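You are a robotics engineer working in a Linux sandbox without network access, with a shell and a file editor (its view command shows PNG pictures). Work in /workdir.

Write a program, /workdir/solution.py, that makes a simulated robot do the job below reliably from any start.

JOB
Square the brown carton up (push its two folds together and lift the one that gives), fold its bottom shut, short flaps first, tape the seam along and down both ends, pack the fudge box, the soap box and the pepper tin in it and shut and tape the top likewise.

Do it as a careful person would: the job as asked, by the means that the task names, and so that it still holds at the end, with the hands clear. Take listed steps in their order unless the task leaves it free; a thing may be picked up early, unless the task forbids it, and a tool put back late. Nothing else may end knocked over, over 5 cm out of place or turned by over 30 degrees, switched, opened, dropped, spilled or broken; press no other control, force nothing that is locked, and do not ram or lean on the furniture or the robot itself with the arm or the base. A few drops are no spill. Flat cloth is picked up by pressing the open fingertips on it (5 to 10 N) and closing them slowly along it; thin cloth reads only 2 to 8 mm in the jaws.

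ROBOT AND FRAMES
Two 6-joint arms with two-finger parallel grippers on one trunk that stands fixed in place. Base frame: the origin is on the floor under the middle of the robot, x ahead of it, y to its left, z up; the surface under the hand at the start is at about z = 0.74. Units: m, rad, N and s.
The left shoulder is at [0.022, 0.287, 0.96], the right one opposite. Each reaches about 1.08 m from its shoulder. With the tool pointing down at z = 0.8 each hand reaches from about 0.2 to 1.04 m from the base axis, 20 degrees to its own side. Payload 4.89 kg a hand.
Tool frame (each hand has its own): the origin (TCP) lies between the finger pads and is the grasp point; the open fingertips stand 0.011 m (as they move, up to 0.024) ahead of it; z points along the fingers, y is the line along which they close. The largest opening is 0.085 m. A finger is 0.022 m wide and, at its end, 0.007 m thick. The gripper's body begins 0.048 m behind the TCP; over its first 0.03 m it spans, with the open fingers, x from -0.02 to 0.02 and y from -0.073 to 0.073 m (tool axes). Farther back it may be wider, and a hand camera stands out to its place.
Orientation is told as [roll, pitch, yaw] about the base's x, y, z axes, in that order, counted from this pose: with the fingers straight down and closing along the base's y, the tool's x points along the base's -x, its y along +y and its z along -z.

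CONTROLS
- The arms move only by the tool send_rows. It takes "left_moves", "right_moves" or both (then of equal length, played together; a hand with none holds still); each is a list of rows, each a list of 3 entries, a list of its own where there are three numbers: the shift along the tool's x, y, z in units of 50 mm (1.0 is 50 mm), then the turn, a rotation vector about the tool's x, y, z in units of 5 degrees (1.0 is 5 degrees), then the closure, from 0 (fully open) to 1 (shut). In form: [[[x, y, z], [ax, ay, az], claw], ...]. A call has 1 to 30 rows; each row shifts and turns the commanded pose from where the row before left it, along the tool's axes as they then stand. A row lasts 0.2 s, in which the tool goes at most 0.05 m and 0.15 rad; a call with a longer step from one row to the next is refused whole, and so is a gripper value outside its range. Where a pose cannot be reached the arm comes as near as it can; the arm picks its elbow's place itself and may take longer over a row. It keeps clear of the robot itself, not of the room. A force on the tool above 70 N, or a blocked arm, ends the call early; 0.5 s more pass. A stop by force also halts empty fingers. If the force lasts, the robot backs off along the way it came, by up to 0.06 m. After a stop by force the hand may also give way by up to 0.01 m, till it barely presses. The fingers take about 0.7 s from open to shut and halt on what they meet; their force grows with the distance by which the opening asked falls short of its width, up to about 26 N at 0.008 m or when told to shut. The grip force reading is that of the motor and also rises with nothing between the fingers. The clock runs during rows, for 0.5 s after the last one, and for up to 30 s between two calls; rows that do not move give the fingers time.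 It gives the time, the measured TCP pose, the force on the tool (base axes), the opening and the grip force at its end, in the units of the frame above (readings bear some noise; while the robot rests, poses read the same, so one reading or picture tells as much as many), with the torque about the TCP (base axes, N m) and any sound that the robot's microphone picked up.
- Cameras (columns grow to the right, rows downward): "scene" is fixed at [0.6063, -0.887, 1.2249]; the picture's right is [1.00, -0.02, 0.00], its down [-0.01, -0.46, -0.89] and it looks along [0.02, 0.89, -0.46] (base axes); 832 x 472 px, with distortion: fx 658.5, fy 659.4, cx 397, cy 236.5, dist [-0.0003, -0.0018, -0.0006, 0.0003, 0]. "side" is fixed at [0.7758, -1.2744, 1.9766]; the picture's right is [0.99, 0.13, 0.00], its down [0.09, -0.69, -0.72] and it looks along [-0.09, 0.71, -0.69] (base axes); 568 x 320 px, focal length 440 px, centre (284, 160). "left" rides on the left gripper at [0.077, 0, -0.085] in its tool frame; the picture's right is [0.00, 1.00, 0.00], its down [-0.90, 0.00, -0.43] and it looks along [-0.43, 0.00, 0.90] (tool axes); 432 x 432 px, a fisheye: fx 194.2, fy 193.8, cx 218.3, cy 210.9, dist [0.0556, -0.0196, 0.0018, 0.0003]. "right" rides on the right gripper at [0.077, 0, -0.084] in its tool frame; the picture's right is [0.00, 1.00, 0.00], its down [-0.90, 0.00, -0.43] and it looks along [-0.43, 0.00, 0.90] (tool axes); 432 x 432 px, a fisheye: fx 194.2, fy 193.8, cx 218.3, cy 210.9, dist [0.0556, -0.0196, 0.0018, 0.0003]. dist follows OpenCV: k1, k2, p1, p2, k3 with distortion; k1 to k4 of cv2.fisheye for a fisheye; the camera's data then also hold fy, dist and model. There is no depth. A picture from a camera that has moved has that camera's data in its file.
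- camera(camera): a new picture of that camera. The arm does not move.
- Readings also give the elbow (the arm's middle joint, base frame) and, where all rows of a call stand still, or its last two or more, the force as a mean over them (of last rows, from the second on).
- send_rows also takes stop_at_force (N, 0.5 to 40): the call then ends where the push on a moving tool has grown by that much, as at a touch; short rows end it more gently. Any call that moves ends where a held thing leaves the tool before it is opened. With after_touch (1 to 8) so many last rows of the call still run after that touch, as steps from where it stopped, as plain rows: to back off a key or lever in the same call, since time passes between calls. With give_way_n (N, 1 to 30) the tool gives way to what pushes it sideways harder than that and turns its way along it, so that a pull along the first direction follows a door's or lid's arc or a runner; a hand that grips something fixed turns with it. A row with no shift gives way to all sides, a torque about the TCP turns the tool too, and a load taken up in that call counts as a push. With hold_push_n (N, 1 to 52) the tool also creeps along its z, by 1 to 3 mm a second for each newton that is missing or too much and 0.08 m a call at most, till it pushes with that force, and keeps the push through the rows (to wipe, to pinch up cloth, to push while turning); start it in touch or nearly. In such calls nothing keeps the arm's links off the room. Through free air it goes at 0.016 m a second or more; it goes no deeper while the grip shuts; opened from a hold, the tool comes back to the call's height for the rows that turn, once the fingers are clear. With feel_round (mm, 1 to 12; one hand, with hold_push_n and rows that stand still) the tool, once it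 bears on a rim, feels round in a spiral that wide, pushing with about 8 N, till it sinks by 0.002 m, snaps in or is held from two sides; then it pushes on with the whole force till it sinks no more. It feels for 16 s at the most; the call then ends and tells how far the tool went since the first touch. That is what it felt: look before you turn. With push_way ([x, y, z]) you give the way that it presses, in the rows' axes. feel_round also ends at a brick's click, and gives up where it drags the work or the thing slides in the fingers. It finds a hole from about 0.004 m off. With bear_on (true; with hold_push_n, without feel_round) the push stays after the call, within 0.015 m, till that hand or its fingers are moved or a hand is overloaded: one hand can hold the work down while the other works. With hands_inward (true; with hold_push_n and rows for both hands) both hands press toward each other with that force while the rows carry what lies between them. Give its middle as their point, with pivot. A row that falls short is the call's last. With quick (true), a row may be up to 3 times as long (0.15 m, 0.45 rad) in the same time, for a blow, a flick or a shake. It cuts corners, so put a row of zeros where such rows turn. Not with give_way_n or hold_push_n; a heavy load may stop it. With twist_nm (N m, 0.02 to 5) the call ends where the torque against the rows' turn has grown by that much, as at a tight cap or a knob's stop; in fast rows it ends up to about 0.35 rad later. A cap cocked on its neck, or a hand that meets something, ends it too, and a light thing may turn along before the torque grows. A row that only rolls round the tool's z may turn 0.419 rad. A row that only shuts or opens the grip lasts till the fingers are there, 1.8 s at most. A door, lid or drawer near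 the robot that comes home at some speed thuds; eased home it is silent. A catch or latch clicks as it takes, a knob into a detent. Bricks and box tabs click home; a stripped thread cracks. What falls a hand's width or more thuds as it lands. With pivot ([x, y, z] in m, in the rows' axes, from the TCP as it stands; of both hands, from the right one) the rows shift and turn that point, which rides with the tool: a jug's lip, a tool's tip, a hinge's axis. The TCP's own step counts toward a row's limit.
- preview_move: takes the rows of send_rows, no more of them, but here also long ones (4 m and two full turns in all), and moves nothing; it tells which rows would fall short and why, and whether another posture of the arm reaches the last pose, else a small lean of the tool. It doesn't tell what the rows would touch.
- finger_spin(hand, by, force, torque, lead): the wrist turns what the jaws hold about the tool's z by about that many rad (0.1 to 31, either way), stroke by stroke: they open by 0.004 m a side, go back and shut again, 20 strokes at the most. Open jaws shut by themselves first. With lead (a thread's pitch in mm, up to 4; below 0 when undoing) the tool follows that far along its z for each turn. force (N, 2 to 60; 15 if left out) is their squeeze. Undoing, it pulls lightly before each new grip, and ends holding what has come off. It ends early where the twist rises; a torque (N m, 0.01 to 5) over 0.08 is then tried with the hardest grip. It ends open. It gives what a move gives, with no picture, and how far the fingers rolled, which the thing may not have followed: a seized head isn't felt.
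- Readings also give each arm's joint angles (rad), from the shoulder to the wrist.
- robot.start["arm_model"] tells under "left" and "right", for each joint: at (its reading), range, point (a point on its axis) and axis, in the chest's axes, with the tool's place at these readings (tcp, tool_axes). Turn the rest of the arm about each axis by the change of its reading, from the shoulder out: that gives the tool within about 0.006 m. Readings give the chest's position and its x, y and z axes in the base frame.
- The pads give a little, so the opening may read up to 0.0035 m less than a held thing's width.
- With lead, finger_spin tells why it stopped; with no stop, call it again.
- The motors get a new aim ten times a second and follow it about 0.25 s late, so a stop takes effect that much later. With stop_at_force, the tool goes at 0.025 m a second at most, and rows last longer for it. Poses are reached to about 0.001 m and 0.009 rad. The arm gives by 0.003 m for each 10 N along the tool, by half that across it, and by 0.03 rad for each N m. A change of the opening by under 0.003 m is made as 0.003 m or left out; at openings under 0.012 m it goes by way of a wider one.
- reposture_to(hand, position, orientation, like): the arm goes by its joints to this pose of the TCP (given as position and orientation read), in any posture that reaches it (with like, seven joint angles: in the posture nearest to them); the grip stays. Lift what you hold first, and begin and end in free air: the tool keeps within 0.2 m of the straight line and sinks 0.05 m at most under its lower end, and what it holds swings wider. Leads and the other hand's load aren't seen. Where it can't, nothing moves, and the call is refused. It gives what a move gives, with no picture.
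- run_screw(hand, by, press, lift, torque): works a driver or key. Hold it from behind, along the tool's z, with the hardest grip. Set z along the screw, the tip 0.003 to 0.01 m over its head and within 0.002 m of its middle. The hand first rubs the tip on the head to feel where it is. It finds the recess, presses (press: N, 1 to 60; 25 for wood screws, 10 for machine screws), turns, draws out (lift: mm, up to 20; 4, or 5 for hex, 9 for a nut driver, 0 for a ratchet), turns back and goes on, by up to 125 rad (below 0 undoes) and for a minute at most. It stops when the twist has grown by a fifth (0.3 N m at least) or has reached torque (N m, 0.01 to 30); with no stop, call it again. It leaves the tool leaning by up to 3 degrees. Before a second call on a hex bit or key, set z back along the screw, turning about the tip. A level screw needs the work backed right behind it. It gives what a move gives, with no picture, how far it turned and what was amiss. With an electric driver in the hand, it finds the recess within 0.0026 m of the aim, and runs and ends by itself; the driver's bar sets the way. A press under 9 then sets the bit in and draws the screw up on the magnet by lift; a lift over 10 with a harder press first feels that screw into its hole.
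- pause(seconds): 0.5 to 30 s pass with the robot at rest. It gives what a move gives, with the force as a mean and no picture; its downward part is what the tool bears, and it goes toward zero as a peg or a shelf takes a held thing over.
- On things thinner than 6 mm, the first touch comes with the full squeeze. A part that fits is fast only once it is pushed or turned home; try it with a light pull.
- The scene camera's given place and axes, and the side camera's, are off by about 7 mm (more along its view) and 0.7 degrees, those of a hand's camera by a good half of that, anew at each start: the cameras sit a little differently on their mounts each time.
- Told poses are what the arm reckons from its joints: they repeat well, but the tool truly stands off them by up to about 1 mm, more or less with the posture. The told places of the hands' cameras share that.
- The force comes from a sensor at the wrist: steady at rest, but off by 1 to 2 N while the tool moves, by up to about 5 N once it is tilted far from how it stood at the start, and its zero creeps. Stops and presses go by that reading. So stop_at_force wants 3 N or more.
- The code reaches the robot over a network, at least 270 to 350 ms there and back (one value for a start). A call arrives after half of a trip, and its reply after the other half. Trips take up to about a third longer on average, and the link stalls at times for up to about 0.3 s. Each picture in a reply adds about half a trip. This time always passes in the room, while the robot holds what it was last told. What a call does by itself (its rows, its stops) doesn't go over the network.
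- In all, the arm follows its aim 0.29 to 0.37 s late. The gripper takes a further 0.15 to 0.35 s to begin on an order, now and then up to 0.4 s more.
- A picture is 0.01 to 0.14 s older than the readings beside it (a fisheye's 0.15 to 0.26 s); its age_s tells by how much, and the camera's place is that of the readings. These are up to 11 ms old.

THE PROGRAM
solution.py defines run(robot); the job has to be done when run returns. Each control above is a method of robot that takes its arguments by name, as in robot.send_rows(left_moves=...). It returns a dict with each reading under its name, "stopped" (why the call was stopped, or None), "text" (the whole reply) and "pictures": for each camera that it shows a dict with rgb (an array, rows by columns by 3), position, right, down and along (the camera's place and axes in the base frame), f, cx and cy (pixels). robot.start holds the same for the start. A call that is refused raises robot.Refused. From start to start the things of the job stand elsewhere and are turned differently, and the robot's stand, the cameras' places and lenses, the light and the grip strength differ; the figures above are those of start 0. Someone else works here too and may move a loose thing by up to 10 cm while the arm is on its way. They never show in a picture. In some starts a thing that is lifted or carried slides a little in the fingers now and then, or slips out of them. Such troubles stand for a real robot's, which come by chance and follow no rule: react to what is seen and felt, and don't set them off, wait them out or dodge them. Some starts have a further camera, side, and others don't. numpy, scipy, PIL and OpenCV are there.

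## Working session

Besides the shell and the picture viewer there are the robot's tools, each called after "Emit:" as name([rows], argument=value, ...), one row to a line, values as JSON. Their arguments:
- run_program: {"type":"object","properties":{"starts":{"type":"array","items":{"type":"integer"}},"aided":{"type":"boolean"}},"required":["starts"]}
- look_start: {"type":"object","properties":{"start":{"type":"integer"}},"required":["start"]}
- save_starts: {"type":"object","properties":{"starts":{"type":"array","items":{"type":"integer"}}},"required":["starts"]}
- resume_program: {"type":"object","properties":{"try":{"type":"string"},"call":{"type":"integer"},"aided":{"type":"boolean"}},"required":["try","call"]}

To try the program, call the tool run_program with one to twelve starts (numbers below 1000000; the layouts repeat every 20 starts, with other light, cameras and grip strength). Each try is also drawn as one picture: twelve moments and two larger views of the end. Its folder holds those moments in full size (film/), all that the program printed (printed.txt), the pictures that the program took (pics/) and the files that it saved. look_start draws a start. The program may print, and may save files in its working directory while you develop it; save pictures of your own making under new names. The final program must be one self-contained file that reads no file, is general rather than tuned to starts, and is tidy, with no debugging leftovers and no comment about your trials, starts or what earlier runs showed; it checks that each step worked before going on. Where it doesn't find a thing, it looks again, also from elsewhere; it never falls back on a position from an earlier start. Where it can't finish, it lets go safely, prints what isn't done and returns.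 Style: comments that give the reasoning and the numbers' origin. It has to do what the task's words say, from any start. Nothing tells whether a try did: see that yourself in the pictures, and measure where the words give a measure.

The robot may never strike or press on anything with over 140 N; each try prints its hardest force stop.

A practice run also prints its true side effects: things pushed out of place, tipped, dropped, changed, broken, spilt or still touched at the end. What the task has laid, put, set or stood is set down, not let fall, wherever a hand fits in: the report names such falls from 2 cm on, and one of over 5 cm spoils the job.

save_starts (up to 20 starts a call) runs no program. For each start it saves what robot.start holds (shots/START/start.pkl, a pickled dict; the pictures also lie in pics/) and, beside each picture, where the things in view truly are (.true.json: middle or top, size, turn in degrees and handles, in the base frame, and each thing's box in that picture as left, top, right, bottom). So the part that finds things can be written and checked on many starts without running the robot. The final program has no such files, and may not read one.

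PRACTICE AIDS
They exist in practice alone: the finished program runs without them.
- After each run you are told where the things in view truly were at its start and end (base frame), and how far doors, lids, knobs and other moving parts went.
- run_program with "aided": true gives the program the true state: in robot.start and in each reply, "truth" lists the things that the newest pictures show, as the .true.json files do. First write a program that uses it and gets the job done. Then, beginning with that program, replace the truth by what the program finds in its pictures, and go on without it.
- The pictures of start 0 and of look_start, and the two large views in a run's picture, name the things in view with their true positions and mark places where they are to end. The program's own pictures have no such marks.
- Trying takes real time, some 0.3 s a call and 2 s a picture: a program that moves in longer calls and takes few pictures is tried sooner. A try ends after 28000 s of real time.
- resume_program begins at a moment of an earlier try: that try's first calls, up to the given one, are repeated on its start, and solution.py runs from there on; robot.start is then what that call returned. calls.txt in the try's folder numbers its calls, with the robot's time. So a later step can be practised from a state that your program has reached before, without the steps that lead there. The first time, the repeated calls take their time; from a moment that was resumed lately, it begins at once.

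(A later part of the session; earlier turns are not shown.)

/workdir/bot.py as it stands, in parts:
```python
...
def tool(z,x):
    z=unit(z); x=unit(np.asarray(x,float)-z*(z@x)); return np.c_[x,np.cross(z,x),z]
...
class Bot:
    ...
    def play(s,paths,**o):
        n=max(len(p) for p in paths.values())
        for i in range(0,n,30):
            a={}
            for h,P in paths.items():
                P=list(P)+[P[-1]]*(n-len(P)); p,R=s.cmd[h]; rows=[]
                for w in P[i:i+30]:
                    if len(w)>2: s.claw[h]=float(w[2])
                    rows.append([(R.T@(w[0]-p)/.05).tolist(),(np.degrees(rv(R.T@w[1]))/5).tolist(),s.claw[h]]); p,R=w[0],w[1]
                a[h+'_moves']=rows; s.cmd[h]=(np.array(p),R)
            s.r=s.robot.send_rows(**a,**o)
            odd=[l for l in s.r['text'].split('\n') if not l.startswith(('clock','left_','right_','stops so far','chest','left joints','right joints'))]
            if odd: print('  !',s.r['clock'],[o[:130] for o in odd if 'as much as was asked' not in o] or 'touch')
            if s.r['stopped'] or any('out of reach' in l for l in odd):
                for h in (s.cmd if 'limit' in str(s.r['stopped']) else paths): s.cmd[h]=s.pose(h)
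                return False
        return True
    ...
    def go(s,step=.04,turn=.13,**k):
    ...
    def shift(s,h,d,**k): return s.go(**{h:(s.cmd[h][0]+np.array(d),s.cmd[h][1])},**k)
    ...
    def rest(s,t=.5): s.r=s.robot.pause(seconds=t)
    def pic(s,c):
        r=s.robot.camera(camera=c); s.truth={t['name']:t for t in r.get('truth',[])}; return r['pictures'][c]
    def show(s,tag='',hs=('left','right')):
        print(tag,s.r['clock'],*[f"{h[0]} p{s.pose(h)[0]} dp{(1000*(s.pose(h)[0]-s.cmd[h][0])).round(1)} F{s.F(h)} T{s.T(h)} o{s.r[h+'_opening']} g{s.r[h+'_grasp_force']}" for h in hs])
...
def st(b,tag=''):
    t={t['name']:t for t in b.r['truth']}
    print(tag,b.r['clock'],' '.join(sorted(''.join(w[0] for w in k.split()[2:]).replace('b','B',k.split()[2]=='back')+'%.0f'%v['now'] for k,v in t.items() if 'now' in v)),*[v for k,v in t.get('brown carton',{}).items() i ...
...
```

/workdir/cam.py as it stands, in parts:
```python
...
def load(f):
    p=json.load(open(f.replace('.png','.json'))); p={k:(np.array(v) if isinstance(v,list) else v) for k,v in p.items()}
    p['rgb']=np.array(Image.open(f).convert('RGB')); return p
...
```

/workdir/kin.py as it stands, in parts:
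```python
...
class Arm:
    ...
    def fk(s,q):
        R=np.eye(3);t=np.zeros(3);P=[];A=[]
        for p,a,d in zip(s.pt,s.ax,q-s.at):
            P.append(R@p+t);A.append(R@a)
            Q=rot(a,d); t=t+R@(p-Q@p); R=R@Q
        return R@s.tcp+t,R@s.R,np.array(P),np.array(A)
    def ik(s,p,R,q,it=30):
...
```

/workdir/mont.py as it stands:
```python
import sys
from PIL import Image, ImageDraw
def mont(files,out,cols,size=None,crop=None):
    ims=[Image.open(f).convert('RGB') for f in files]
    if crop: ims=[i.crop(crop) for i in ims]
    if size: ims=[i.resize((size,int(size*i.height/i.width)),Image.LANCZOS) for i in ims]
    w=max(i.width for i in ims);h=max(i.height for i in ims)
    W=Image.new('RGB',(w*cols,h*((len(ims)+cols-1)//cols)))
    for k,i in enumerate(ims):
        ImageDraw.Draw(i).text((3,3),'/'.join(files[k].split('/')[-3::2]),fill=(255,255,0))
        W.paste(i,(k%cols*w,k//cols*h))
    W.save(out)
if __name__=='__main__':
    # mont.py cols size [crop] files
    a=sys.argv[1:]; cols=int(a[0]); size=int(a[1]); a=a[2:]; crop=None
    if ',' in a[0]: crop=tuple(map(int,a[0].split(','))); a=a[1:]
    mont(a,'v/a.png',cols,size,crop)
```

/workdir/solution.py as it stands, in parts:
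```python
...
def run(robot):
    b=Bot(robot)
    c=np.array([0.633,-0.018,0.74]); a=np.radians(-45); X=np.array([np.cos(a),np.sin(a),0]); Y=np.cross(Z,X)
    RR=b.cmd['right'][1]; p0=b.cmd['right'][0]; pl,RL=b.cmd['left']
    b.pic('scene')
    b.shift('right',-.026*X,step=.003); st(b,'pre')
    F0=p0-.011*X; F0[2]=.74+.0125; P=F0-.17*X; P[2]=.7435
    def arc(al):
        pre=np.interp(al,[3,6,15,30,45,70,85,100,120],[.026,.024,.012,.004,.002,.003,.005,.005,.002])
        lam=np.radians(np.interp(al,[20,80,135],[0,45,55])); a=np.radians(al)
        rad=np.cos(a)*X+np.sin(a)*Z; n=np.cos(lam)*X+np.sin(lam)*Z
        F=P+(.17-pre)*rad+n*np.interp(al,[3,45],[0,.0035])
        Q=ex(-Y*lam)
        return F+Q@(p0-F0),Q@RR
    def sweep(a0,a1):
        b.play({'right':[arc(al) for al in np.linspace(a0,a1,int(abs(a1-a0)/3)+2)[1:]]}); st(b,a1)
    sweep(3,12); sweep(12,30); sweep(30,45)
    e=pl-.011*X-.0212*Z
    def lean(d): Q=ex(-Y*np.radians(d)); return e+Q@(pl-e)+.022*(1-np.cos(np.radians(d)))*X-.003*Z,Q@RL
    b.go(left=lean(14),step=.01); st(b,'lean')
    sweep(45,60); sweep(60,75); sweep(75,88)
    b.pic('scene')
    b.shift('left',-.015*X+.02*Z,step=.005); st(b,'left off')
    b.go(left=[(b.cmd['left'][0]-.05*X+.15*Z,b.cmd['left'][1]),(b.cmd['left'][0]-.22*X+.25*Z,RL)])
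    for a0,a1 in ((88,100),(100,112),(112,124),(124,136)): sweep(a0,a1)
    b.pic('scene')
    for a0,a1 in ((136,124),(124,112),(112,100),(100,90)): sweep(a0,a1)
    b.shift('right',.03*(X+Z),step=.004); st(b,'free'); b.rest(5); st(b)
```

Emit:
resume_program(try="004_start13", call=14, aided=true)

```text
start 13: the program ran to its end; ended at 75 s after 23 calls; force stops 0; side effects: none; picture: runs/010_start13/film.png
truly, at the start (base frame, m): brown carton middle [0.633, -0.018, 0.742], turned -45.0 degrees; fudge box middle [0.385, 0.103, 0.767], turned -45.0 degrees; brown carton inside top [0.601, -0.049, 0.828], turned -45.0 degrees; soap box middle [0.463, 0.18, 0.766], turned -45.0 degrees; pepper tin middle [0.541, 0.258, 0.768], turned -45.0 degrees; brown carton back bottom flap middle [0.687, -0.204, 0.752], turned to 0.0 degrees (shut 90.0, open 0.0); brown carton right bottom flap middle [0.714, -0.226, 0.745], turned to -0.0 degrees (shut 90.0, open 0.0); brown carton back wall middle [0.753, -0.138, 0.752], turned to 178.0 degrees (shut 90.0, open 0.0); open gear bag middle [0.654, 0.421, 0.794]; brown carton back top flap middle [0.819, -0.071, 0.752], turned to 0.0 degrees (shut 90.0, open 0.0); brown carton front bottom flap middle [0.567, -0.084, 0.742], turned to 0.0 degrees (shut 90.0, open 0.0); narrow board middle [0.463, 0.18, 0.744], turned -45.0 degrees; brown carton left bottom flap middle [0.544, -0.056, 0.749], turned to 0.0 degrees (shut 90.0, open 0.0); red tape gun middle [0.936, -0.301, 0.769], turned 45.0 degrees; brown carton left wall middle [0.608, 0.007, 0.749], turned to 2.0 degrees (shut 90.0, open 0.0); brown carton front top flap middle [0.699, 0.049, 0.742], turned to 0.0 degrees (shut 90.0,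 open 0.0)
truly, at the end (base frame, m): brown carton middle [0.629, -0.014, 0.742], turned -45.0 degrees; fudge box middle [0.385, 0.103, 0.767], turned -45.0 degrees; brown carton inside top [0.598, -0.045, 0.828], turned -45.0 degrees; soap box middle [0.463, 0.18, 0.766], turned -45.0 degrees; pepper tin middle [0.541, 0.258, 0.768], turned -45.0 degrees; brown carton right wall middle [0.726, -0.111, 0.827], turned to 79.4 degrees (shut 90.0, open 0.0); brown carton back wall middle [0.651, -0.036, 0.913], turned to 100.6 degrees (shut 90.0, open 0.0); brown carton right top flap middle [0.79, -0.047, 0.827], turned to -0.0 degrees (shut 90.0, open 0.0); brown carton right bottom flap middle [0.663, -0.174, 0.827], turned to -0.0 degrees (shut 90.0, open 0.0); brown carton back top flap middle [0.718, 0.031, 0.913], turned to 0.0 degrees (shut 90.0, open 0.0); brown carton back bottom flap middle [0.585, -0.102, 0.913], turned to 0.0 degrees (shut 90.0, open 0.0); brown carton front top flap middle [0.696, 0.053, 0.742], turned to 0.0 degrees (shut 90.0, open 0.0); brown carton front bottom flap middle [0.563, -0.08, 0.742], turned to 0.0 degrees (shut 90.0, open 0.0); brown carton left wall middle [0.554, 0.061, 0.828], turned to 79.4 degrees (shut 90.0, open 0.0); brown carton left top flap middle [0.618, 0.125, 0.828], turned to 0.0 degrees (shut 90.0, open 0.0); brown carton left bottom flap middle [0.491, -0.002, 0.828], turned to 0.0 degrees (shut 90.0, open 0.0)
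truly, parts that move: brown carton back bottom flap turns from 90 (shut) to 0 (open) degrees: 0 at the start, 0 to 0 on the way, 0 at the end; brown carton right bottom flap turns from 90 (shut) to 0 (open) degrees: -0 at the start, -0 to -0 on the way, -0 at the end; brown carton back wall turns from 90 (shut) to 0 (open) degrees: 178 at the start, 45 to 178 on the way, 100.6 at the end; brown carton back top flap turns from 90 (shut) to 0 (open) degrees: 0 at the start, 0 to 0 on the way, 0 at the end; brown carton front bottom flap turns from 90 (shut) to 0 (open) degrees: 0 at the start, 0 to 0 on the way, 0 at the end; brown carton left bottom flap turns from 90 (shut) to 0 (open) degrees: 0 at the start, 0 to 0 on the way, 0 at the end; brown carton left wall turns from 90 (shut) to 0 (open) degrees: 2 at the start, 2 to 135 on the way, 79.4 at the end; brown carton front top flap turns from 90 (shut) to 0 (open) degrees: 0 at the start, 0 to 0 on the way, 0 at the end
742] -45.0 0 FL [-22.6  22.9   9. ] FR [ 25.9 -25.9   0.7]
12 31.5 Bbf0 Btf0 Bw169 lbf0 ltf0 lw11 rbf-0 rtf-0 rw11 [0.626, -0.012, 0.742] -45.0 0 FL [-16.7  17.2   6.3] FR [ 14.7 -14.6   1. ]
30 33.9 Bbf0 Btf0 Bw152 lbf0 ltf0 lw28 rbf-0 rtf-0 rw28 [0.63, -0.016, 0.742] -45.0 0 FL [-5.5  6.2  1.3] FR [ 5.1 -5.2  0.9]
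45 36.0 Bbf0 Btf0 Bw136 ftf0 lbf0 ltf0 lw44 rbf-0 rtf-0 rw44 [0.632, -0.017, 0.742] -45.0 0 FL [-3.4  3.4 -0.2] FR [ 3.3 -3.2  0.6]
lean 37.4 Bbf0 Btf0 Bw136 ftf0 lbf0 ltf0 lw44 rbf-0 rtf-0 rw44 [0.632, -0.017, 0.743] -45.0 1 FL [-2.6  1.7 -0.5] FR [ 2.5 -3.   0.9]
60 39.6 Bbf0 Btf0 Bw120 ftf0 lbf0 ltf0 lw60 rbf-0 rtf-0 rw60 [0.632, -0.017, 0.743] -45.0 1 FL [-3.   2.4 -0.5] FR [ 3.1 -3.5  4.2]
75 41.8 Bbf0 Btf0 Bw105 ftf0 lbf0 ltf0 lw75 rbf-0 rtf-0 rw75 [0.633, -0.017, 0.744] -45.0 1 FL [-3.   2.8 -0.9] FR [ 2.1 -2.7  7.3]
88 43.8 Bbf0 Btf0 Bw91 ftf0 lbf0 ltf0 lw89 rbf-0 rtf-0 rw89 [0.636, -0.021, 0.744] -45.0 1 FL [-11.   10.7  -1.4] FR [ 8.  -9.6 10.1]
left off 46.4 Bbf0 Btf0 Bw90 ftf0 lbf0 ltf0 lw90 rbf-0 rtf-0 rw90 [0.636, -0.02, 0.742] -45.0 0 FL [ 0.  -0.7 -0.5] FR [ 1.  -1.1  4.2]
100 51.3 Bbf0 Btf0 Bw78 fbf0 ftf0 lbf0 ltf0 lw102 rbf-0 rtf-0 rw102 [0.634, -0.019, 0.742] -45.0 0 FL [ 0.3  0.2 -0.6] FR [ 0.5 -1.1  0.8]
112 53.3 Bbf0 Btf0 Bw68 fbf0 ftf0 lbf0 ltf0 lw112 rbf-0 rtf-0 rw112 [0.631, -0.015, 0.742] -45.0 0 FL [ 0.1 -0.4 -0.4] FR [-0.1 -1.5  0.5]
124 55.2 Bbf0 Btf0 Bw56 fbf0 ftf0 lbf0 ltf0 lw124 rbf-0 rtf-0 rw124 [0.63, -0.014, 0.742] -45.0 0 FL [-0.4  0.  -0.2] FR [ 0.9 -0.1  1.3]
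136 57.2 Bbf0 Btf0 Bw45 fbf0 ftf0 lbf0 ltf0 lw135 rbf-0 rtf-0 rw135 [0.629, -0.014, 0.742] -45.0 0 FL [-0.2  0.  -0.2] FR [ 0.3 -1.9  3. ]
124 59.7 Bbf0 Btf0 Bw56 fbf0 ftf0 lbf0 ltf0 lw124 rbf-0 rtf-0 rw124 [0.629, -0.014, 0.742] -45.0 0 FL [ 0.  -0.4 -0.4] FR [-0.4 -0.2  0. ]
112 61.6 Bbf0 Btf0 Bw68 fbf0 ftf0 lbf0 ltf0 lw112 rbf-0 rtf-0 rw112 [0.629, -0.014, 0.742] -45.0 0 FL [ 0.1  0.2 -0.4] FR [-0.3  0.2  0.1]
100 63.6 Bbf0 Btf0 Bw80 fbf0 ftf0 lbf0 ltf0 lw100 rbf-0 rtf-0 rw100 [0.629, -0.014, 0.742] -45.0 0 FL [-0.2 -0.1 -0.4] FR [-0.1  0.   0.5]
90 65.4 Bbf0 Btf0 Bw90 fbf0 ftf0 lbf0 ltf0 lw90 rbf-0 rtf-0 rw90 [0.629, -0.014, 0.742] -45.0 0 FL [ 0.  -0.6 -0.5] FR [-0.6  0.   0.1]
free 68.6 Bbf0 Btf0 Bw101 fbf0 ftf0 lbf0 ltf0 lw79 rbf-0 rtf-0 rw79 [0.629, -0.014, 0.742] -45.0 0 FL [ 0.   0.  -0.4] FR [-0.2 -0.2 -0.4]
 74.4 Bbf0 Btf0 Bw101 fbf0 ftf0 lbf0 ltf0 lw79 rbf-0 rtf-0 rw79 [0.629, -0.014, 0.742] -45.0 0 FL [-0.1 -0.1 -0.8] FR [-0.4 -0.1 -0.6]
```

```bash
cd /workdir; cat $(ls -d runs/* | tail -1)/printed.txt | sed -E 's/ [A-Za-z][bt]f-?0//g' | cut -c1-200
```

```text
pre 29.7 Bw177 lw3 rw3 [0.624, -0.01, 0.742] -45.0 0 FL [-22.6  22.9   9. ] FR [ 25.9 -25.9   0.7]
12 31.5 Bw169 lw11 rw11 [0.626, -0.012, 0.742] -45.0 0 FL [-16.7  17.2   6.3] FR [ 14.7 -14.6   1. ]
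30 33.9 Bw152 lw28 rw28 [0.63, -0.016, 0.742] -45.0 0 FL [-5.5  6.2  1.3] FR [ 5.1 -5.2  0.9]
45 36.0 Bw136 lw44 rw44 [0.632, -0.017, 0.742] -45.0 0 FL [-3.4  3.4 -0.2] FR [ 3.3 -3.2  0.6]
lean 37.4 Bw136 lw44 rw44 [0.632, -0.017, 0.743] -45.0 1 FL [-2.6  1.7 -0.5] FR [ 2.5 -3.   0.9]
60 39.6 Bw120 lw60 rw60 [0.632, -0.017, 0.743] -45.0 1 FL [-3.   2.4 -0.5] FR [ 3.1 -3.5  4.2]
75 41.8 Bw105 lw75 rw75 [0.633, -0.017, 0.744] -45.0 1 FL [-3.   2.8 -0.9] FR [ 2.1 -2.7  7.3]
88 43.8 Bw91 lw89 rw89 [0.636, -0.021, 0.744] -45.0 1 FL [-11.   10.7  -1.4] FR [ 8.  -9.6 10.1]
left off 46.4 Bw90 lw90 rw90 [0.636, -0.02, 0.742] -45.0 0 FL [ 0.  -0.7 -0.5] FR [ 1.  -1.1  4.2]
100 51.3 Bw78 lw102 rw102 [0.634, -0.019, 0.742] -45.0 0 FL [ 0.3  0.2 -0.6] FR [ 0.5 -1.1  0.8]
112 53.3 Bw68 lw112 rw112 [0.631, -0.015, 0.742] -45.0 0 FL [ 0.1 -0.4 -0.4] FR [-0.1 -1.5  0.5]
124 55.2 Bw56 lw124 rw124 [0.63, -0.014, 0.742] -45.0 0 FL [-0.4  0.  -0.2] FR [ 0.9 -0.1  1.3]
136 57.2 Bw45 lw135 rw135 [0.629, -0.014, 0.742] -45.0 0 FL [-0.2  0.  -0.2] FR [ 0.3 -1.9  3. ]
124 59.7 Bw56 lw124 rw124 [0.629, -0.014, 0.742] -45.0 0 FL [ 0.  -0.4 -0.4] FR [-0.4 -0.2  0. ]
112 61.6 Bw68 lw112 rw112 [0.629, -0.014, 0.742] -45.0 0 FL [ 0.1  0.2 -0.4] FR [-0.3  0.2  0.1]
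100 63.6 Bw80 lw100 rw100 [0.629, -0.014, 0.742] -45.0 0 FL [-0.2 -0.1 -0.4] FR [-0.1  0.   0.5]
90 65.4 Bw90 lw90 rw90 [0.629, -0.014, 0.742] -45.0 0 FL [ 0.  -0.6 -0.5] FR [-0.6  0.   0.1]
free 68.6 Bw101 lw79 rw79 [0.629, -0.014, 0.742] -45.0 0 FL [ 0.   0.  -0.4] FR [-0.2 -0.2 -0.4]
 74.4 Bw101 lw79 rw79 [0.629, -0.014, 0.742] -45.0 0 FL [-0.1 -0.1 -0.8] FR [-0.4 -0.1 -0.6]
```

```bash
cd /workdir
cat >> kin.py <<'E'
    def balls(s,q):
        p,R,P,A=s.fk(q)
        lat=unit_(P[4]-P[3]); w=unit_(P[5]-P[4]); z=R[:,2]
        segs=[(P[1],P[2]+.131*lat,.06,5),(P[2]+.131*lat,P[2],.06,2),(P[2],P[3],.045,8),(P[3]-.02*lat,P[4],.047,4),(P[4]-.02*w,P[5],.047,4),(P[5]-.02*z,p-.11*z,.045,5)]
        out=[np.c_[np.linspace(a,b,n),np.full(n,r)] for a,b,r,n in segs]
        out.append([np.r_[p+R@[.08,0,-.09],.025],np.r_[p+R@[0,.04,-.06],.03],np.r_[p+R@[0,-.04,-.06],.03]])
        return np.vstack(out)
def unit_(v): return v/np.linalg.norm(v)
def gap(a,b): return (np.linalg.norm(a[:,None,:3]-b[None,:,:3],axis=2)-a[:,None,3]-b[None,:,3]).min()
E
cat > t_flip.py <<'E'
import pickle
from bot import *
st0=pickle.load(open('shots/13/start.pkl','rb'))
A={h:Arm(st0,h) for h in ('left','right')}
def ST(s,t,z=0): return np.array([(s+t)/2**.5,(t-s)/2**.5,z])
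def ev(C,yaw,ph0,ph1,beta,flipx):
    a=np.radians(yaw); X=np.array([np.cos(a),np.sin(a),0]); Y=np.cross(Z,X)
    q={h:A[h].at.copy() for h in A}; res=[]
    E=0;G=9;S=9;low=9;Q={h:[] for h in A};tm=0
    for ph in np.r_[np.linspace(0,ph0,5),np.linspace(ph0,ph1,10)]:
        B={}
        for h,sg in (('left',-1),('right',1)):
            up=np.cos(np.radians(ph))*Z+np.sin(np.radians(ph))*Y
            z=-(np.cos(np.radians(beta))*up+np.sin(np.radians(beta))*sg*X)
            R=tool(z,sg*X); p=C+sg*X*.135-z*.011
            q[h],e=A[h].ik(p,R,q[h]); E=max(E,e); B[h]=A[h].balls(q[h]); S=min(S,abs(np.sin(q[h][4]))); Q[h].append(q[h])
            low=min(low,(B[h][7:,2]-B[h][7:,3]).min())
        G=min(G,gap(B['left'],B['right']))
    return 'err %.3f gap %.3f sing %.2f low %.3f'%(E,G,S,low),[(np.min(Q[h],0).round(1)[2:],np.max(Q[h],0).round(1)[2:]) for h in A]
for C in (ST(.47,.42,.88),ST(.55,.42,.88)):
  for yaw in (-45,-65):
    for ph0,ph1 in ((-45,45),(-65,25),(-90,90)):
        print(C.round(2),yaw,ph0,ph1,*ev(C,yaw,ph0,ph1,22,0))
E
python3 t_flip.py
```

```text
[ 0.63 -0.04  0.88] -45 -45 45 err 0.689 gap 0.214 sing 0.67 low 0.580 [(array([ 2. ,  2.2,  0.7, -0.6]), array([ 2.1,  3.2,  2.2, -0.4])), (array([ 0. , -1.2,  0.7, -2.5]), array([ 1.8,  2.6,  1.6, -1.9]))]
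[ 0.63 -0.04  0.88] -45 -65 25 err 0.000 gap 0.254 sing 0.46 low 0.842 [(array([ 2. ,  2.5,  1. , -0.7]), array([ 2.1,  3.5,  2.6, -0.4])), (array([ 0.6,  1.1,  0.5, -2.5]), array([ 1.9,  3.2,  1.5, -2.1]))]
[ 0.63 -0.04  0.88] -45 -90 90 err 0.667 gap 0.247 sing 0.26 low 0.580 [(array([ 1.6,  0.8,  0.4, -1.6]), array([ 2.1,  4.4,  2.8, -0.4])), (array([ 0. , -1.2,  0.3, -2.5]), array([ 1.9,  4.3,  1.6, -1.5]))]
[ 0.63 -0.04  0.88] -65 -45 45 err 0.000 gap 0.263 sing 0.76 low 0.868 [(array([ 1.6,  1.6,  0.9, -1.1]), array([ 2.2,  3.5,  1.9, -0.9])), (array([ 0.5,  0.8,  0.9, -2. ]), array([ 2. ,  3.1,  1.4, -1.8]))]
[ 0.63 -0.04  0.88] -65 -65 25 err 0.000 gap 0.263 sing 0.66 low 0.836 [(array([ 1.8,  2.1,  1. , -1.1]), array([ 2.2,  4. ,  2.1, -0.9])), (array([ 1. ,  1.3,  0.7, -2. ]), array([ 2.1,  3.8,  1.3, -1.9]))]
[ 0.63 -0.04  0.88] -65 -90 90 err 0.572 gap 0.263 sing 0.58 low 0.580 [(array([ 1.1,  0.6,  0.7, -1.6]), array([ 2.2,  4.6,  2.2, -0.9])), (array([ 0. , -1.2,  0.6, -2. ]), array([ 2.1,  4.5,  1.4, -1.5]))]
[ 0.69 -0.09  0.88] -45 -45 45 err 0.737 gap 0.203 sing 0.66 low 0.580 [(array([ 1.8,  2.2,  0.7, -0.5]), array([ 1.9,  3.1,  2.2, -0.3])), (array([ 0. , -1.2,  0.7, -2.6]), array([ 1.6,  2.5,  1.6, -1.9]))]
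[ 0.69 -0.09  0.88] -45 -65 25 err 0.011 gap 0.203 sing 0.42 low 0.842 [(array([ 1.8,  2.4,  1. , -0.7]), array([ 1.9,  3.4,  2.6, -0.3])), (array([ 0. ,  0.8,  0.4, -2.6]), array([ 1.7,  2.9,  1.5, -2.2]))]
[ 0.69 -0.09  0.88] -45 -90 90 err 0.758 gap 0.217 sing 0.18 low 0.580 [(array([ 1.3,  0.7,  0.3, -1.6]), array([ 1.9,  4.2,  2.8, -0.3])), (array([ 0. , -1.2,  0.2, -2.6]), array([ 1.7,  4.1,  1.7, -1.5]))]
[ 0.69 -0.09  0.88] -65 -45 45 err 0.691 gap 0.263 sing 0.74 low 0.580 [(array([ 1.4,  1.6,  0.8, -1. ]), array([ 2. ,  3.4,  1.9, -0.8])), (array([ 0. , -1.2,  0.8, -2.1]), array([ 1.9,  3. ,  1.4, -1.8]))]
[ 0.69 -0.09  0.88] -65 -65 25 err 0.000 gap 0.263 sing 0.60 low 0.836 [(array([ 1.6,  2. ,  1. , -1.1]), array([ 2. ,  3.8,  2.1, -0.8])), (array([ 0.8,  1.2,  0.6, -2.1]), array([ 2. ,  3.6,  1.4, -1.9]))]
[ 0.69 -0.09  0.88] -65 -90 90 err 0.668 gap 0.263 sing 0.50 low 0.580 [(array([ 0.8,  0.4,  0.7, -1.6]), array([ 2. ,  4.4,  2.3, -0.8])), (array([ 0. , -1.2,  0.5, -2.1]), array([ 2. ,  4.4,  1.5, -1.5]))]
```

```bash
cd /workdir; python3 - <<'E'
s=open('solution.py').read()
s=s[:s.index("    for a0,a1 in ((88,100)")]
s+='''    sweep(88,120); sweep(120,145); sweep(145,110); sweep(110,95)
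    b.shift('right',.03*(X+Z),step=.004); st(b,'free')
    b.go(right=[(b.cmd['right'][0]+.08*X+.08*Z,b.cmd['right'][1]),(c+.22*X+.3*Z,RR)])
    t={t['name']:t for t in b.r['truth']}
    C=np.array(t['brown carton']['centre']); C[2]=.74+.0885
    flip(b,C,X,np.array([.65,-.04,.74+.136]))
    b.pic('scene'); b.pic('side'); st(b,'flipped')
def flip(b,C,X,C1,ph0=-70):
    Y=np.cross(Z,X); be=np.radians(22)
    def P(C,ph,out,back=0):
        o={}
        for h,sg in (('left',-1),('right',1)):
            up=np.cos(np.radians(ph))*Z+np.sin(np.radians(ph))*Y
            z=-(np.cos(be)*up+np.sin(be)*sg*X); R=tool(z,sg*X)
            o[h]=(C+sg*X*(.1235+out)-R@[-.011,0,.011]+back*Z,R,0)
        return o
    b.go(**P(C,-20,.04,.2)); b.go(**P(C,ph0,.04,.12)); b.go(**P(C,ph0,.03),step=.02); st(b,'beside')
    b.go(**P(C,ph0,-.005),step=.004); st(b,'squeezed')
    H=C.copy(); H[2]=.74+.18; b.go(**P(H,ph0,-.005),step=.01); st(b,'lifted')
    H=C1.copy(); H[2]=.74+.18; b.go(**P(H,ph0+90,-.005),turn=.07); st(b,'turned'); b.pic('scene')
    b.go(**P(C1+.01*Z,ph0+90,-.005),step=.01)
    b.go(**P(C1-.01*Z,ph0+90,-.005),step=.003,stop_at_force=4); st(b,'down'); b.show()
    b.go(**{h:(b.cmd[h][0]+sg*.03*X,b.cmd[h][1]) for h,sg in (('left',-1),('right',1))},step=.005); st(b,'released')
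    b.go(**P(C1,0,.04,.17))
'''
open('solution.py','w').write(s)
E
```

```text
(no output)
```

Emit:
resume_program(try="004_start13", call=14, aided=true)

```text
start 13: the program ran to its end; ended at 95 s after 31 calls; force stops 0; side effects: none; picture: runs/011_start13/film.png
truly, at the start (base frame, m): brown carton middle [0.633, -0.018, 0.742], turned -45.0 degrees; fudge box middle [0.385, 0.103, 0.767], turned -45.0 degrees; brown carton inside top [0.601, -0.049, 0.828], turned -45.0 degrees; soap box middle [0.463, 0.18, 0.766], turned -45.0 degrees; pepper tin middle [0.541, 0.258, 0.768], turned -45.0 degrees; brown carton back bottom flap middle [0.687, -0.204, 0.752], turned to 0.0 degrees (shut 90.0, open 0.0); brown carton right bottom flap middle [0.714, -0.226, 0.745], turned to -0.0 degrees (shut 90.0, open 0.0); brown carton back wall middle [0.753, -0.138, 0.752], turned to 178.0 degrees (shut 90.0, open 0.0); open gear bag middle [0.654, 0.421, 0.794]; brown carton back top flap middle [0.819, -0.071, 0.752], turned to 0.0 degrees (shut 90.0, open 0.0); brown carton front bottom flap middle [0.567, -0.084, 0.742], turned to 0.0 degrees (shut 90.0, open 0.0); narrow board middle [0.463, 0.18, 0.744], turned -45.0 degrees; brown carton left bottom flap middle [0.544, -0.056, 0.749], turned to 0.0 degrees (shut 90.0, open 0.0); red tape gun middle [0.936, -0.301, 0.769], turned 45.0 degrees; brown carton left wall middle [0.608, 0.007, 0.749], turned to 2.0 degrees (shut 90.0, open 0.0); brown carton front top flap middle [0.699, 0.049, 0.742], turned to 0.0 degrees (shut 90.0, open 0.0)
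truly, at the end (base frame, m): brown carton middle [0.532, -0.101, 0.876], turned -53.0 degrees; fudge box middle [0.389, 0.099, 0.767], turned -45.0 degrees; brown carton inside top [0.601, -0.049, 0.921], turned -53.0 degrees; soap box middle [0.464, 0.18, 0.766], turned -45.0 degrees; pepper tin middle [0.541, 0.258, 0.768], turned -45.0 degrees; brown carton left bottom flap middle [0.541, 0.025, 0.966], turned to -0.0 degrees (shut 90.0, open 0.0); brown carton right bottom flap middle [0.687, -0.17, 0.966], turned to 0.5 degrees (shut 90.0, open 0.0); brown carton back bottom flap middle [0.696, -0.044, 0.97], turned to 0.1 degrees (shut 90.0, open 0.0); brown carton left wall middle [0.541, 0.025, 0.876], turned to 71.8 degrees (shut 90.0, open 0.0); brown carton right wall middle [0.687, -0.17, 0.876], turned to 71.8 degrees (shut 90.0, open 0.0); brown carton front bottom flap middle [0.532, -0.101, 0.97], turned to 0.1 degrees (shut 90.0, open 0.0); brown carton back wall middle [0.696, -0.044, 0.876], turned to 108.2 degrees (shut 90.0, open 0.0); brown carton left top flap middle [0.541, 0.026, 0.787], turned to -1.3 degrees (shut 90.0, open 0.0); brown carton right top flap middle [0.686, -0.169, 0.787], turned to 1.3 degrees (shut 90.0, open 0.0); brown carton back top flap middle [0.695, -0.045, 0.783], turned to 1.3 degrees (shut 90.0, open 0.0); brown carton front top flap middle [0.533, -0.101, 0.783], turned to 1.3 degrees (shut 90.0, open 0.0)
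truly, parts that move: brown carton back bottom flap turns from 90 (shut) to 0 (open) degrees: 0 at the start, 0 to 0.1 on the way, 0.1 at the end; brown carton right bottom flap turns from 90 (shut) to 0 (open) degrees: -0 at the start, -0 to 0.5 on the way, 0.5 at the end; brown carton back wall turns from 90 (shut) to 0 (open) degrees: 178 at the start, 44.9 to 178 on the way, 108.2 at the end; brown carton back top flap turns from 90 (shut) to 0 (open) degrees: 0 at the start, 0 to 1.4 on the way, 1.3 at the end; brown carton front bottom flap turns from 90 (shut) to 0 (open) degrees: 0 at the start, 0 to 0.1 on the way, 0.1 at the end; brown carton left bottom flap turns from 90 (shut) to 0 (open) degrees: 0 at the start, 0 to 0 on the way, -0 at the end; brown carton left wall turns from 90 (shut) to 0 (open) degrees: 2 at the start, 2 to 135.1 on the way, 71.8 at the end; brown carton front top flap turns from 90 (shut) to 0 (open) degrees: 0 at the start, 0 to 9.8 on the way, 1.3 at the end
5 [0.622, -0.005, 0.742] -45.0 0 FL [ 0.  -0.2 -0.4] FR [ 10.4 -16.2  45.1]
110 58.5 Bbf0 Btf0 Bw74 fbf0 ftf0 lbf0 ltf0 lw106 rbf-0 rtf-0 rw106 [0.622, -0.005, 0.742] -45.0 0 FL [ 0.   0.2 -0.1] FR [-0.2 -0.2 -0.4]
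95 60.6 Bbf0 Btf0 Bw89 fbf0 ftf0 lbf0 ltf0 lw91 rbf-0 rtf-0 rw91 [0.622, -0.005, 0.742] -45.0 0 FL [-0.2 -0.1 -0.3] FR [-0.7  0.  -0.3]
free 63.8 Bbf0 Btf0 Bw100 fbf0 ftf0 lbf0 ltf0 lw80 rbf-0 rtf-0 rw80 [0.622, -0.005, 0.742] -45.0 0 FL [-0.1  0.2 -0.6] FR [-0.4  0.  -0.2]
  ! 74.5 ['the left forearm leant on something, up to 40 N', 'hardest press of base, trunk or arm so far: 31 N', 'stopped in row 7 (left hand): the arm was blocked (forearm on something outside); the commanded pose is now the measured one']
beside 74.5 Bbf0 Btf0 Bw100 fbf0 lbf0 ltf0 lw80 rbf0 rtf-0 rw80 [0.622, -0.005, 0.742] -45.0 0 FL [-0.9 -1.6 -0.7] FR [ 0.7 -2.8 -2.7]
  ! 77.6 ['the left forearm leant on something, up to 73 N', 'hardest press of base, trunk or arm so far: 70 N', 'stopped in row 8 (left hand): the arm was blocked (forearm on something outside); the commanded pose is now the measured one']
squeezed 77.6 Bbf0 Btf0 Bw96 fbf0 lbf0 ltf0 lw84 rbf0 rtf-0 rw84 [0.622, -0.004, 0.742] -45.0 0 FL [-1.3 -1.4 -0.4] FR [ 0.9 -3.6 -2.7]
  ! 80.3 ['hardest press of base, trunk or arm so far: 70 N']
lifted 80.3 Bbf0 Btf0 Bw104 fbf0 lbf0 ltf0 lw76 rbf0 rtf-0 rw76 [0.602, 0.011, 0.757] -48.0 2 FL [-9.6  6.6 -1.1] FR [  9.2 -11.2  -3.3]
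  ! 85.9 ['hardest press of base, trunk or arm so far: 70 N']
turned 85.9 Bbf0 Btf1 Bw109 fbf0 ftf1 lbf0 ltf-1 lw71 rbf0 rtf-0 rw71 [0.528, -0.106, 0.864] -46.0 60 FL [-6.8  6.4 -1. ] FR [ 6.9 -6.1  0.5]
  ! 88.2 ['hardest press of base, trunk or arm so far: 70 N']
  ! 89.6 ['hardest press of base, trunk or arm so far: 70 N']
down 89.6 Bbf0 Btf1 Bw110 fbf0 ftf4 lbf0 ltf-1 lw70 rbf0 rtf1 rw70 [0.525, -0.116, 0.866] -43.0 69 FL [-2.4  2.3  0.3] FR [ 2.8 -2.   0. ]
 89.6 l p[0.557  0.0574 0.8935] dp[0. 0. 0.] F[-2.4  2.3  0.3] T[ 0.01 -0.02 -0.13] o0.0859 g1.1 r p[ 0.7477 -0.1352  0.8926] dp[0. 0. 0.] F[ 2.8 -2.   0. ] T[0.02 0.1  0.12] o0.0851 g0.4
  ! 91.8 ['hardest press of base, trunk or arm so far: 70 N']
released 91.8 Bbf0 Btf1 Bw108 fbf0 lbf-0 ltf-1 lw72 rbf0 rtf1 rw72 [0.532, -0.101, 0.876] -53.0 90 FL [-0.1 -0.6 -0.8] FR [0.1 0.4 0.9]
  ! 93.5 ['hardest press of base, trunk or arm so far: 70 N']
flipped 93.5 Bbf0 Btf1 Bw108 fbf0 ftf1 lbf-0 ltf-1 lw72 rbf0 rtf1 rw72 [0.532, -0.101, 0.876] -53.0 90 FL [-0.4 -1.1 -0.2] FR [ 0.  -0.2 -0.6]
```

```bash
cd /workdir; D=$(ls -d runs/* | tail -1); cat $D/printed.txt | sed -E 's/ [A-Za-z][bt]f-?0//g' | cut -c1-200 | sed -n 9,18p; tail -1 $D/calls.txt; python3 mont.py 3 600 $(ls $D/pics/*scene.png | tail -2) $(ls $D/pics/*side.png | tail -1)
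```

```text
left off 46.4 Bw89 lw91 rw91 [0.637, -0.021, 0.742] -45.0 0 FL [ 0.1 -0.3 -0.5] FR [ 0.5 -1.1  4.6]
120 52.3 Bw61 lw119 rw119 [0.63, -0.014, 0.742] -45.0 0 FL [-0.2  0.  -0.1] FR [ 0.2 -0.9  1.1]
145 55.1 Bw45 lw135 rw135 [0.622, -0.005, 0.742] -45.0 0 FL [ 0.  -0.2 -0.4] FR [ 10.4 -16.2  45.1]
110 58.5 Bw74 lw106 rw106 [0.622, -0.005, 0.742] -45.0 0 FL [ 0.   0.2 -0.1] FR [-0.2 -0.2 -0.4]
95 60.6 Bw89 lw91 rw91 [0.622, -0.005, 0.742] -45.0 0 FL [-0.2 -0.1 -0.3] FR [-0.7  0.  -0.3]
free 63.8 Bw100 lw80 rw80 [0.622, -0.005, 0.742] -45.0 0 FL [-0.1  0.2 -0.6] FR [-0.4  0.  -0.2]
  ! 74.5 ['the left forearm leant on something, up to 40 N', 'hardest press of base, trunk or arm so far: 31 N', 'stopped in row 7 (left hand): the arm was blocked (forearm on something outside); the 
beside 74.5 Bw100 lw80 rw80 [0.622, -0.005, 0.742] -45.0 0 FL [-0.9 -1.6 -0.7] FR [ 0.7 -2.8 -2.7]
  ! 77.6 ['the left forearm leant on something, up to 73 N', 'hardest press of base, trunk or arm so far: 70 N', 'stopped in row 8 (left hand): the arm was blocked (forearm on something outside); the 
squeezed 77.6 Bw96 lw84 rw84 [0.622, -0.004, 0.742] -45.0 0 FL [-1.3 -1.4 -0.4] FR [ 0.9 -3.6 -2.7]
45 94.3 s camera
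```

View /workdir/v/a.png

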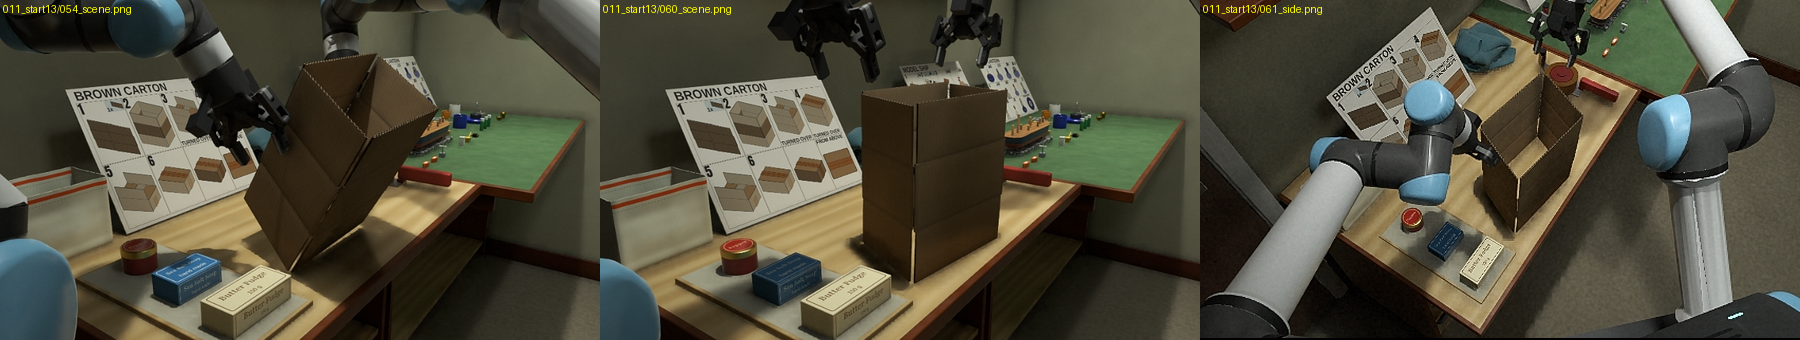

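```bash
cd /workdir
sed -i "s/'stops so far',/'stops so far','hardest press',/" bot.py
python3 - <<'E'
s=open('solution.py').read()
s=s.replace("sweep(120,145); sweep(145,110)","sweep(120,137); b.rest(20); st(b); sweep(137,110)")
s=s.replace("            up=np.cos(np.radians(ph))*Z+np.sin(np.radians(ph))*Y","            pp=np.radians(ph+(25 if h=='left' else 0)); up=np.cos(pp)*Z+np.sin(pp)*Y")
s=s.replace("b.go(**P(C1,0,.04,.17))","b.go(**P(C1,0,.04,.17))")
s=s.replace("np.array([.65,-.04,.74+.136])","np.array([.66,-.04,.74+.136])")
s=s.replace("def flip(","""    t={t['name']:t for t in b.r['truth']}
    C=(np.array(t['brown carton left wall']['centre'])+t['brown carton right wall']['centre'])/2
    def fl(ph,r=.062,dz=0):
        o={}; p=np.radians(ph)
        for h,sg in (('left',-1),('right',1)):
            e=C+sg*X*(.1218-r*np.sin(p)+.002*np.cos(p))+Z*(.0465+r*np.cos(p)+.002*np.sin(p))
            o[h]=(e+sg*X*.011*np.clip((90-ph)/10,-1,1)+(.0212+dz)*Z,tool(-Z,sg*X),.45)
        return o
    def sw(a0,a1):
        L=[fl(a) for a in np.linspace(a0,a1,int(abs(a1-a0)/6)+2)[1:]]
        b.play({h:[l[h] for l in L] for h in L[0]}); st(b,a1)
    b.go(**fl(-25,dz=.08)); b.go(**fl(-25),step=.02)
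    sw(-25,45); sw(45,90); b.pic('side'); sw(90,60); sw(60,10); sw(10,100); sw(100,115); sw(115,130);b.pic('side')
def flip(""")
open('solution.py','w').write(s)
E
```

```text
(no output)
```

Emit:
resume_program(try="004_start13", call=14, aided=true)

```text
start 13: the program ran to its end; ended at 138 s after 43 calls; force stops 0; side effects: carton left bottom is still touched; carton right bottom is still touched; picture: runs/012_start13/film.png
truly, at the start (base frame, m): brown carton middle [0.633, -0.018, 0.742], turned -45.0 degrees; fudge box middle [0.385, 0.103, 0.767], turned -45.0 degrees; brown carton inside top [0.601, -0.049, 0.828], turned -45.0 degrees; soap box middle [0.463, 0.18, 0.766], turned -45.0 degrees; pepper tin middle [0.541, 0.258, 0.768], turned -45.0 degrees; brown carton back bottom flap middle [0.687, -0.204, 0.752], turned to 0.0 degrees (shut 90.0, open 0.0); brown carton right bottom flap middle [0.714, -0.226, 0.745], turned to -0.0 degrees (shut 90.0, open 0.0); brown carton back wall middle [0.753, -0.138, 0.752], turned to 178.0 degrees (shut 90.0, open 0.0); open gear bag middle [0.654, 0.421, 0.794]; brown carton back top flap middle [0.819, -0.071, 0.752], turned to 0.0 degrees (shut 90.0, open 0.0); brown carton front bottom flap middle [0.567, -0.084, 0.742], turned to 0.0 degrees (shut 90.0, open 0.0); narrow board middle [0.463, 0.18, 0.744], turned -45.0 degrees; brown carton left bottom flap middle [0.544, -0.056, 0.749], turned to 0.0 degrees (shut 90.0, open 0.0); red tape gun middle [0.936, -0.301, 0.769], turned 45.0 degrees; brown carton left wall middle [0.608, 0.007, 0.749], turned to 2.0 degrees (shut 90.0, open 0.0); brown carton front top flap middle [0.699, 0.049, 0.742], turned to 0.0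 degrees (shut 90.0, open 0.0)
truly, at the end (base frame, m): brown carton middle [0.6, -0.099, 0.876], turned -45.0 degrees; fudge box middle [0.385, 0.103, 0.767], turned -45.0 degrees; soap box middle [0.463, 0.18, 0.766], turned -45.0 degrees; pepper tin middle [0.541, 0.258, 0.768], turned -45.0 degrees; brown carton right bottom flap middle [0.724, -0.1, 0.896], turned to 128.8 degrees (shut 90.0, open 0.0); brown carton left bottom flap middle [0.599, 0.024, 0.896], turned to 128.4 degrees (shut 90.0, open 0.0); brown carton right wall middle [0.748, -0.124, 0.876], turned to 89.6 degrees (shut 90.0, open 0.0); brown carton left wall middle [0.575, 0.048, 0.876], turned to 89.6 degrees (shut 90.0, open 0.0); brown carton back wall middle [0.723, 0.023, 0.876], turned to 90.4 degrees (shut 90.0, open 0.0); brown carton front bottom flap middle [0.6, -0.099, 0.97], turned to 0.0 degrees (shut 90.0, open 0.0); brown carton back bottom flap middle [0.723, 0.023, 0.97], turned to 0.0 degrees (shut 90.0, open 0.0); brown carton right top flap middle [0.748, -0.124, 0.787], turned to -0.0 degrees (shut 90.0, open 0.0); brown carton left top flap middle [0.575, 0.048, 0.787], turned to -0.0 degrees (shut 90.0, open 0.0); brown carton front top flap middle [0.6, -0.099, 0.783], turned to 0.4 degrees (shut 90.0, open 0.0); brown carton back top flap middle [0.723, 0.023, 0.783], turned to 0.3 degrees (shut 90.0, open 0.0); narrow board middle [0.463, 0.18, 0.744], turned -45.0 degrees
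truly, parts that move: brown carton back bottom flap turns from 90 (shut) to 0 (open) degrees: 0 at the start, 0 to 0 on the way, 0 at the end; brown carton right bottom flap turns from 90 (shut) to 0 (open) degrees: -0 at the start, -0 to 128.8 on the way, 128.8 at the end; brown carton back wall turns from 90 (shut) to 0 (open) degrees: 178 at the start, 45 to 178 on the way, 90.4 at the end; brown carton back top flap turns from 90 (shut) to 0 (open) degrees: 0 at the start, 0 to 0.4 on the way, 0.3 at the end; brown carton front bottom flap turns from 90 (shut) to 0 (open) degrees: 0 at the start, 0 to 0 on the way, 0 at the end; brown carton left bottom flap turns from 90 (shut) to 0 (open) degrees: 0 at the start, 0 to 128.4 on the way, 128.4 at the end; brown carton left wall turns from 90 (shut) to 0 (open) degrees: 2 at the start, 2 to 135 on the way, 89.6 at the end; brown carton front top flap turns from 90 (shut) to 0 (open) degrees: 0 at the start, 0 to 0.4 on the way, 0.4 at the end
0 lw109 rbf-0 rtf-0 rw109 [0.629, -0.012, 0.742] -45.0 0 FL [ 0.1 -0.3 -0.4] FR [-0.2 -0.1  0. ]
95 80.5 Bbf0 Btf0 Bw85 fbf0 ftf0 lbf-0 ltf-0 lw95 rbf0 rtf0 rw95 [0.629, -0.012, 0.742] -45.0 0 FL [ 0.  -0.2 -0.8] FR [-0.6  0.   0. ]
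free 83.7 Bbf0 Btf0 Bw86 fbf0 ftf0 lbf-0 lw94 rbf0 rtf0 rw94 [0.629, -0.012, 0.742] -45.0 0 FL [-0.3 -0.2 -0.3] FR [-0.3 -0.1 -0.9]
beside 93.5 Bbf0 Btf0 Bw86 fbf0 lbf-0 ltf-0 lw94 rbf0 rtf0 rw94 [0.629, -0.012, 0.742] -45.0 0 FL [-0.2 -1.3  0.2] FR [ 0.7 -3.1 -2.6]
squeezed 96.2 Bbf0 Btf0 Bw91 fbf0 lbf4 ltf-0 lw89 rbf6 rtf0 rw89 [0.629, -0.013, 0.742] -45.0 0 FL [-13.2  10.1   0.1] FR [ 13.6 -14.2  -3.1]
lifted 99.3 Bbf0 Btf0 Bw91 fbf0 ftf0 lbf4 ltf-0 lw90 rbf6 rtf0 rw89 [0.628, -0.013, 0.833] -45.0 0 FL [-14.6  10.8  -1.1] FR [ 14.5 -15.2  -3. ]
turned 105.0 Bbf0 Btf0 Bw90 fbf0 ftf0 lbf5 ltf-0 lw90 rbf5 rtf0 rw90 [0.6, -0.101, 0.921] -45.0 90 FL [-14.1  12.6   0.7] FR [ 13.1 -12.5  -1.8]
  ! 109.2 touch
down 109.2 Bbf0 Btf0 Bw90 fbf0 ftf0 lbf2 ltf-0 lw90 rbf5 rtf0 rw90 [0.6, -0.1, 0.877] -45.0 90 FL [-2.4  1.3 -0.2] FR [ 2.  -1.9 -0.2]
 109.2 l p[0.5679 0.0612 0.8792] dp[0. 0. 0.] F[-2.4  1.3 -0.2] T[-0.03 -0.1   0.13] o0.0851 g0.4 r p[ 0.7608 -0.1363  0.8812] dp[0. 0. 0.] F[ 2.  -1.9 -0.2] T[ 0.11  0.09 -0.12] o0.0851 g0.0
released 111.4 Bbf0 Btf0 Bw90 fbf0 lbf1 ltf-0 lw90 rbf1 rtf0 rw90 [0.6, -0.1, 0.876] -45.0 90 FL [-0.4 -0.1 -0.7] FR [0.6 0.8 0. ]
flipped 113.4 Bbf0 Bw90 fbf0 ftf0 lbf1 ltf-0 lw90 rbf1 rtf0 rw90 [0.6, -0.1, 0.876] -45.0 90 FL [-0.4 -0.4 -0.6] FR [ 0.  -0.8 -0.7]
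45 121.7 Bbf0 Btf0 Bw90 fbf0 ftf0 lbf44 ltf-0 lw90 rbf43 rtf0 rw90 [0.6, -0.1, 0.876] -45.0 90 FL [-3.9  2.6  2.2] FR [ 3.  -3.5  1.5]
90 124.2 Bbf0 Btf0 Bw90 fbf0 ftf0 lbf89 ltf-0 lw90 rbf89 rtf-0 rw90 [0.6, -0.1, 0.876] -45.0 90 FL [-1.3  1.5  2.7] FR [ 0.9 -1.2  2.8]
60 126.9 Bbf0 Btf0 Bw90 fbf0 ftf0 lbf60 ltf-0 lw90 rbf60 rtf-0 rw90 [0.6, -0.1, 0.876] -45.0 90 FL [-0.3  0.6  0.3] FR [-0.2 -0.4  0.6]
10 129.7 Bbf0 Btf0 Bw90 fbf0 ftf0 lbf46 ltf-0 lw90 rbf46 rtf-0 rw90 [0.6, -0.1, 0.876] -45.0 90 FL [-0.3 -0.3 -0.1] FR [-0.2  0.3  0.1]
100 133.8 Bbf0 Btf0 Bw90 fbf0 ftf0 lbf99 ltf-0 lw90 rbf100 rtf-0 rw90 [0.6, -0.1, 0.876] -45.0 90 FL [-9.   8.1  3.7] FR [ 8.5 -7.6  3.8]
115 135.4 Bbf0 Btf0 Bw90 fbf0 ftf0 lbf114 ltf-0 lw90 rbf114 rtf-0 rw90 [0.6, -0.1, 0.876] -45.0 90 FL [-1.1  0.7  2.7] FR [ 1.2 -1.   4.5]
130 137.0 Bbf0 Btf0 Bw90 fbf0 ftf0 lbf128 ltf-0 lw90 rbf129 rtf-0 rw90 [0.6, -0.099, 0.876] -45.0 90 FL [ 1.8 -2.3  1.6] FR [-1.1  1.1  2.7]
```

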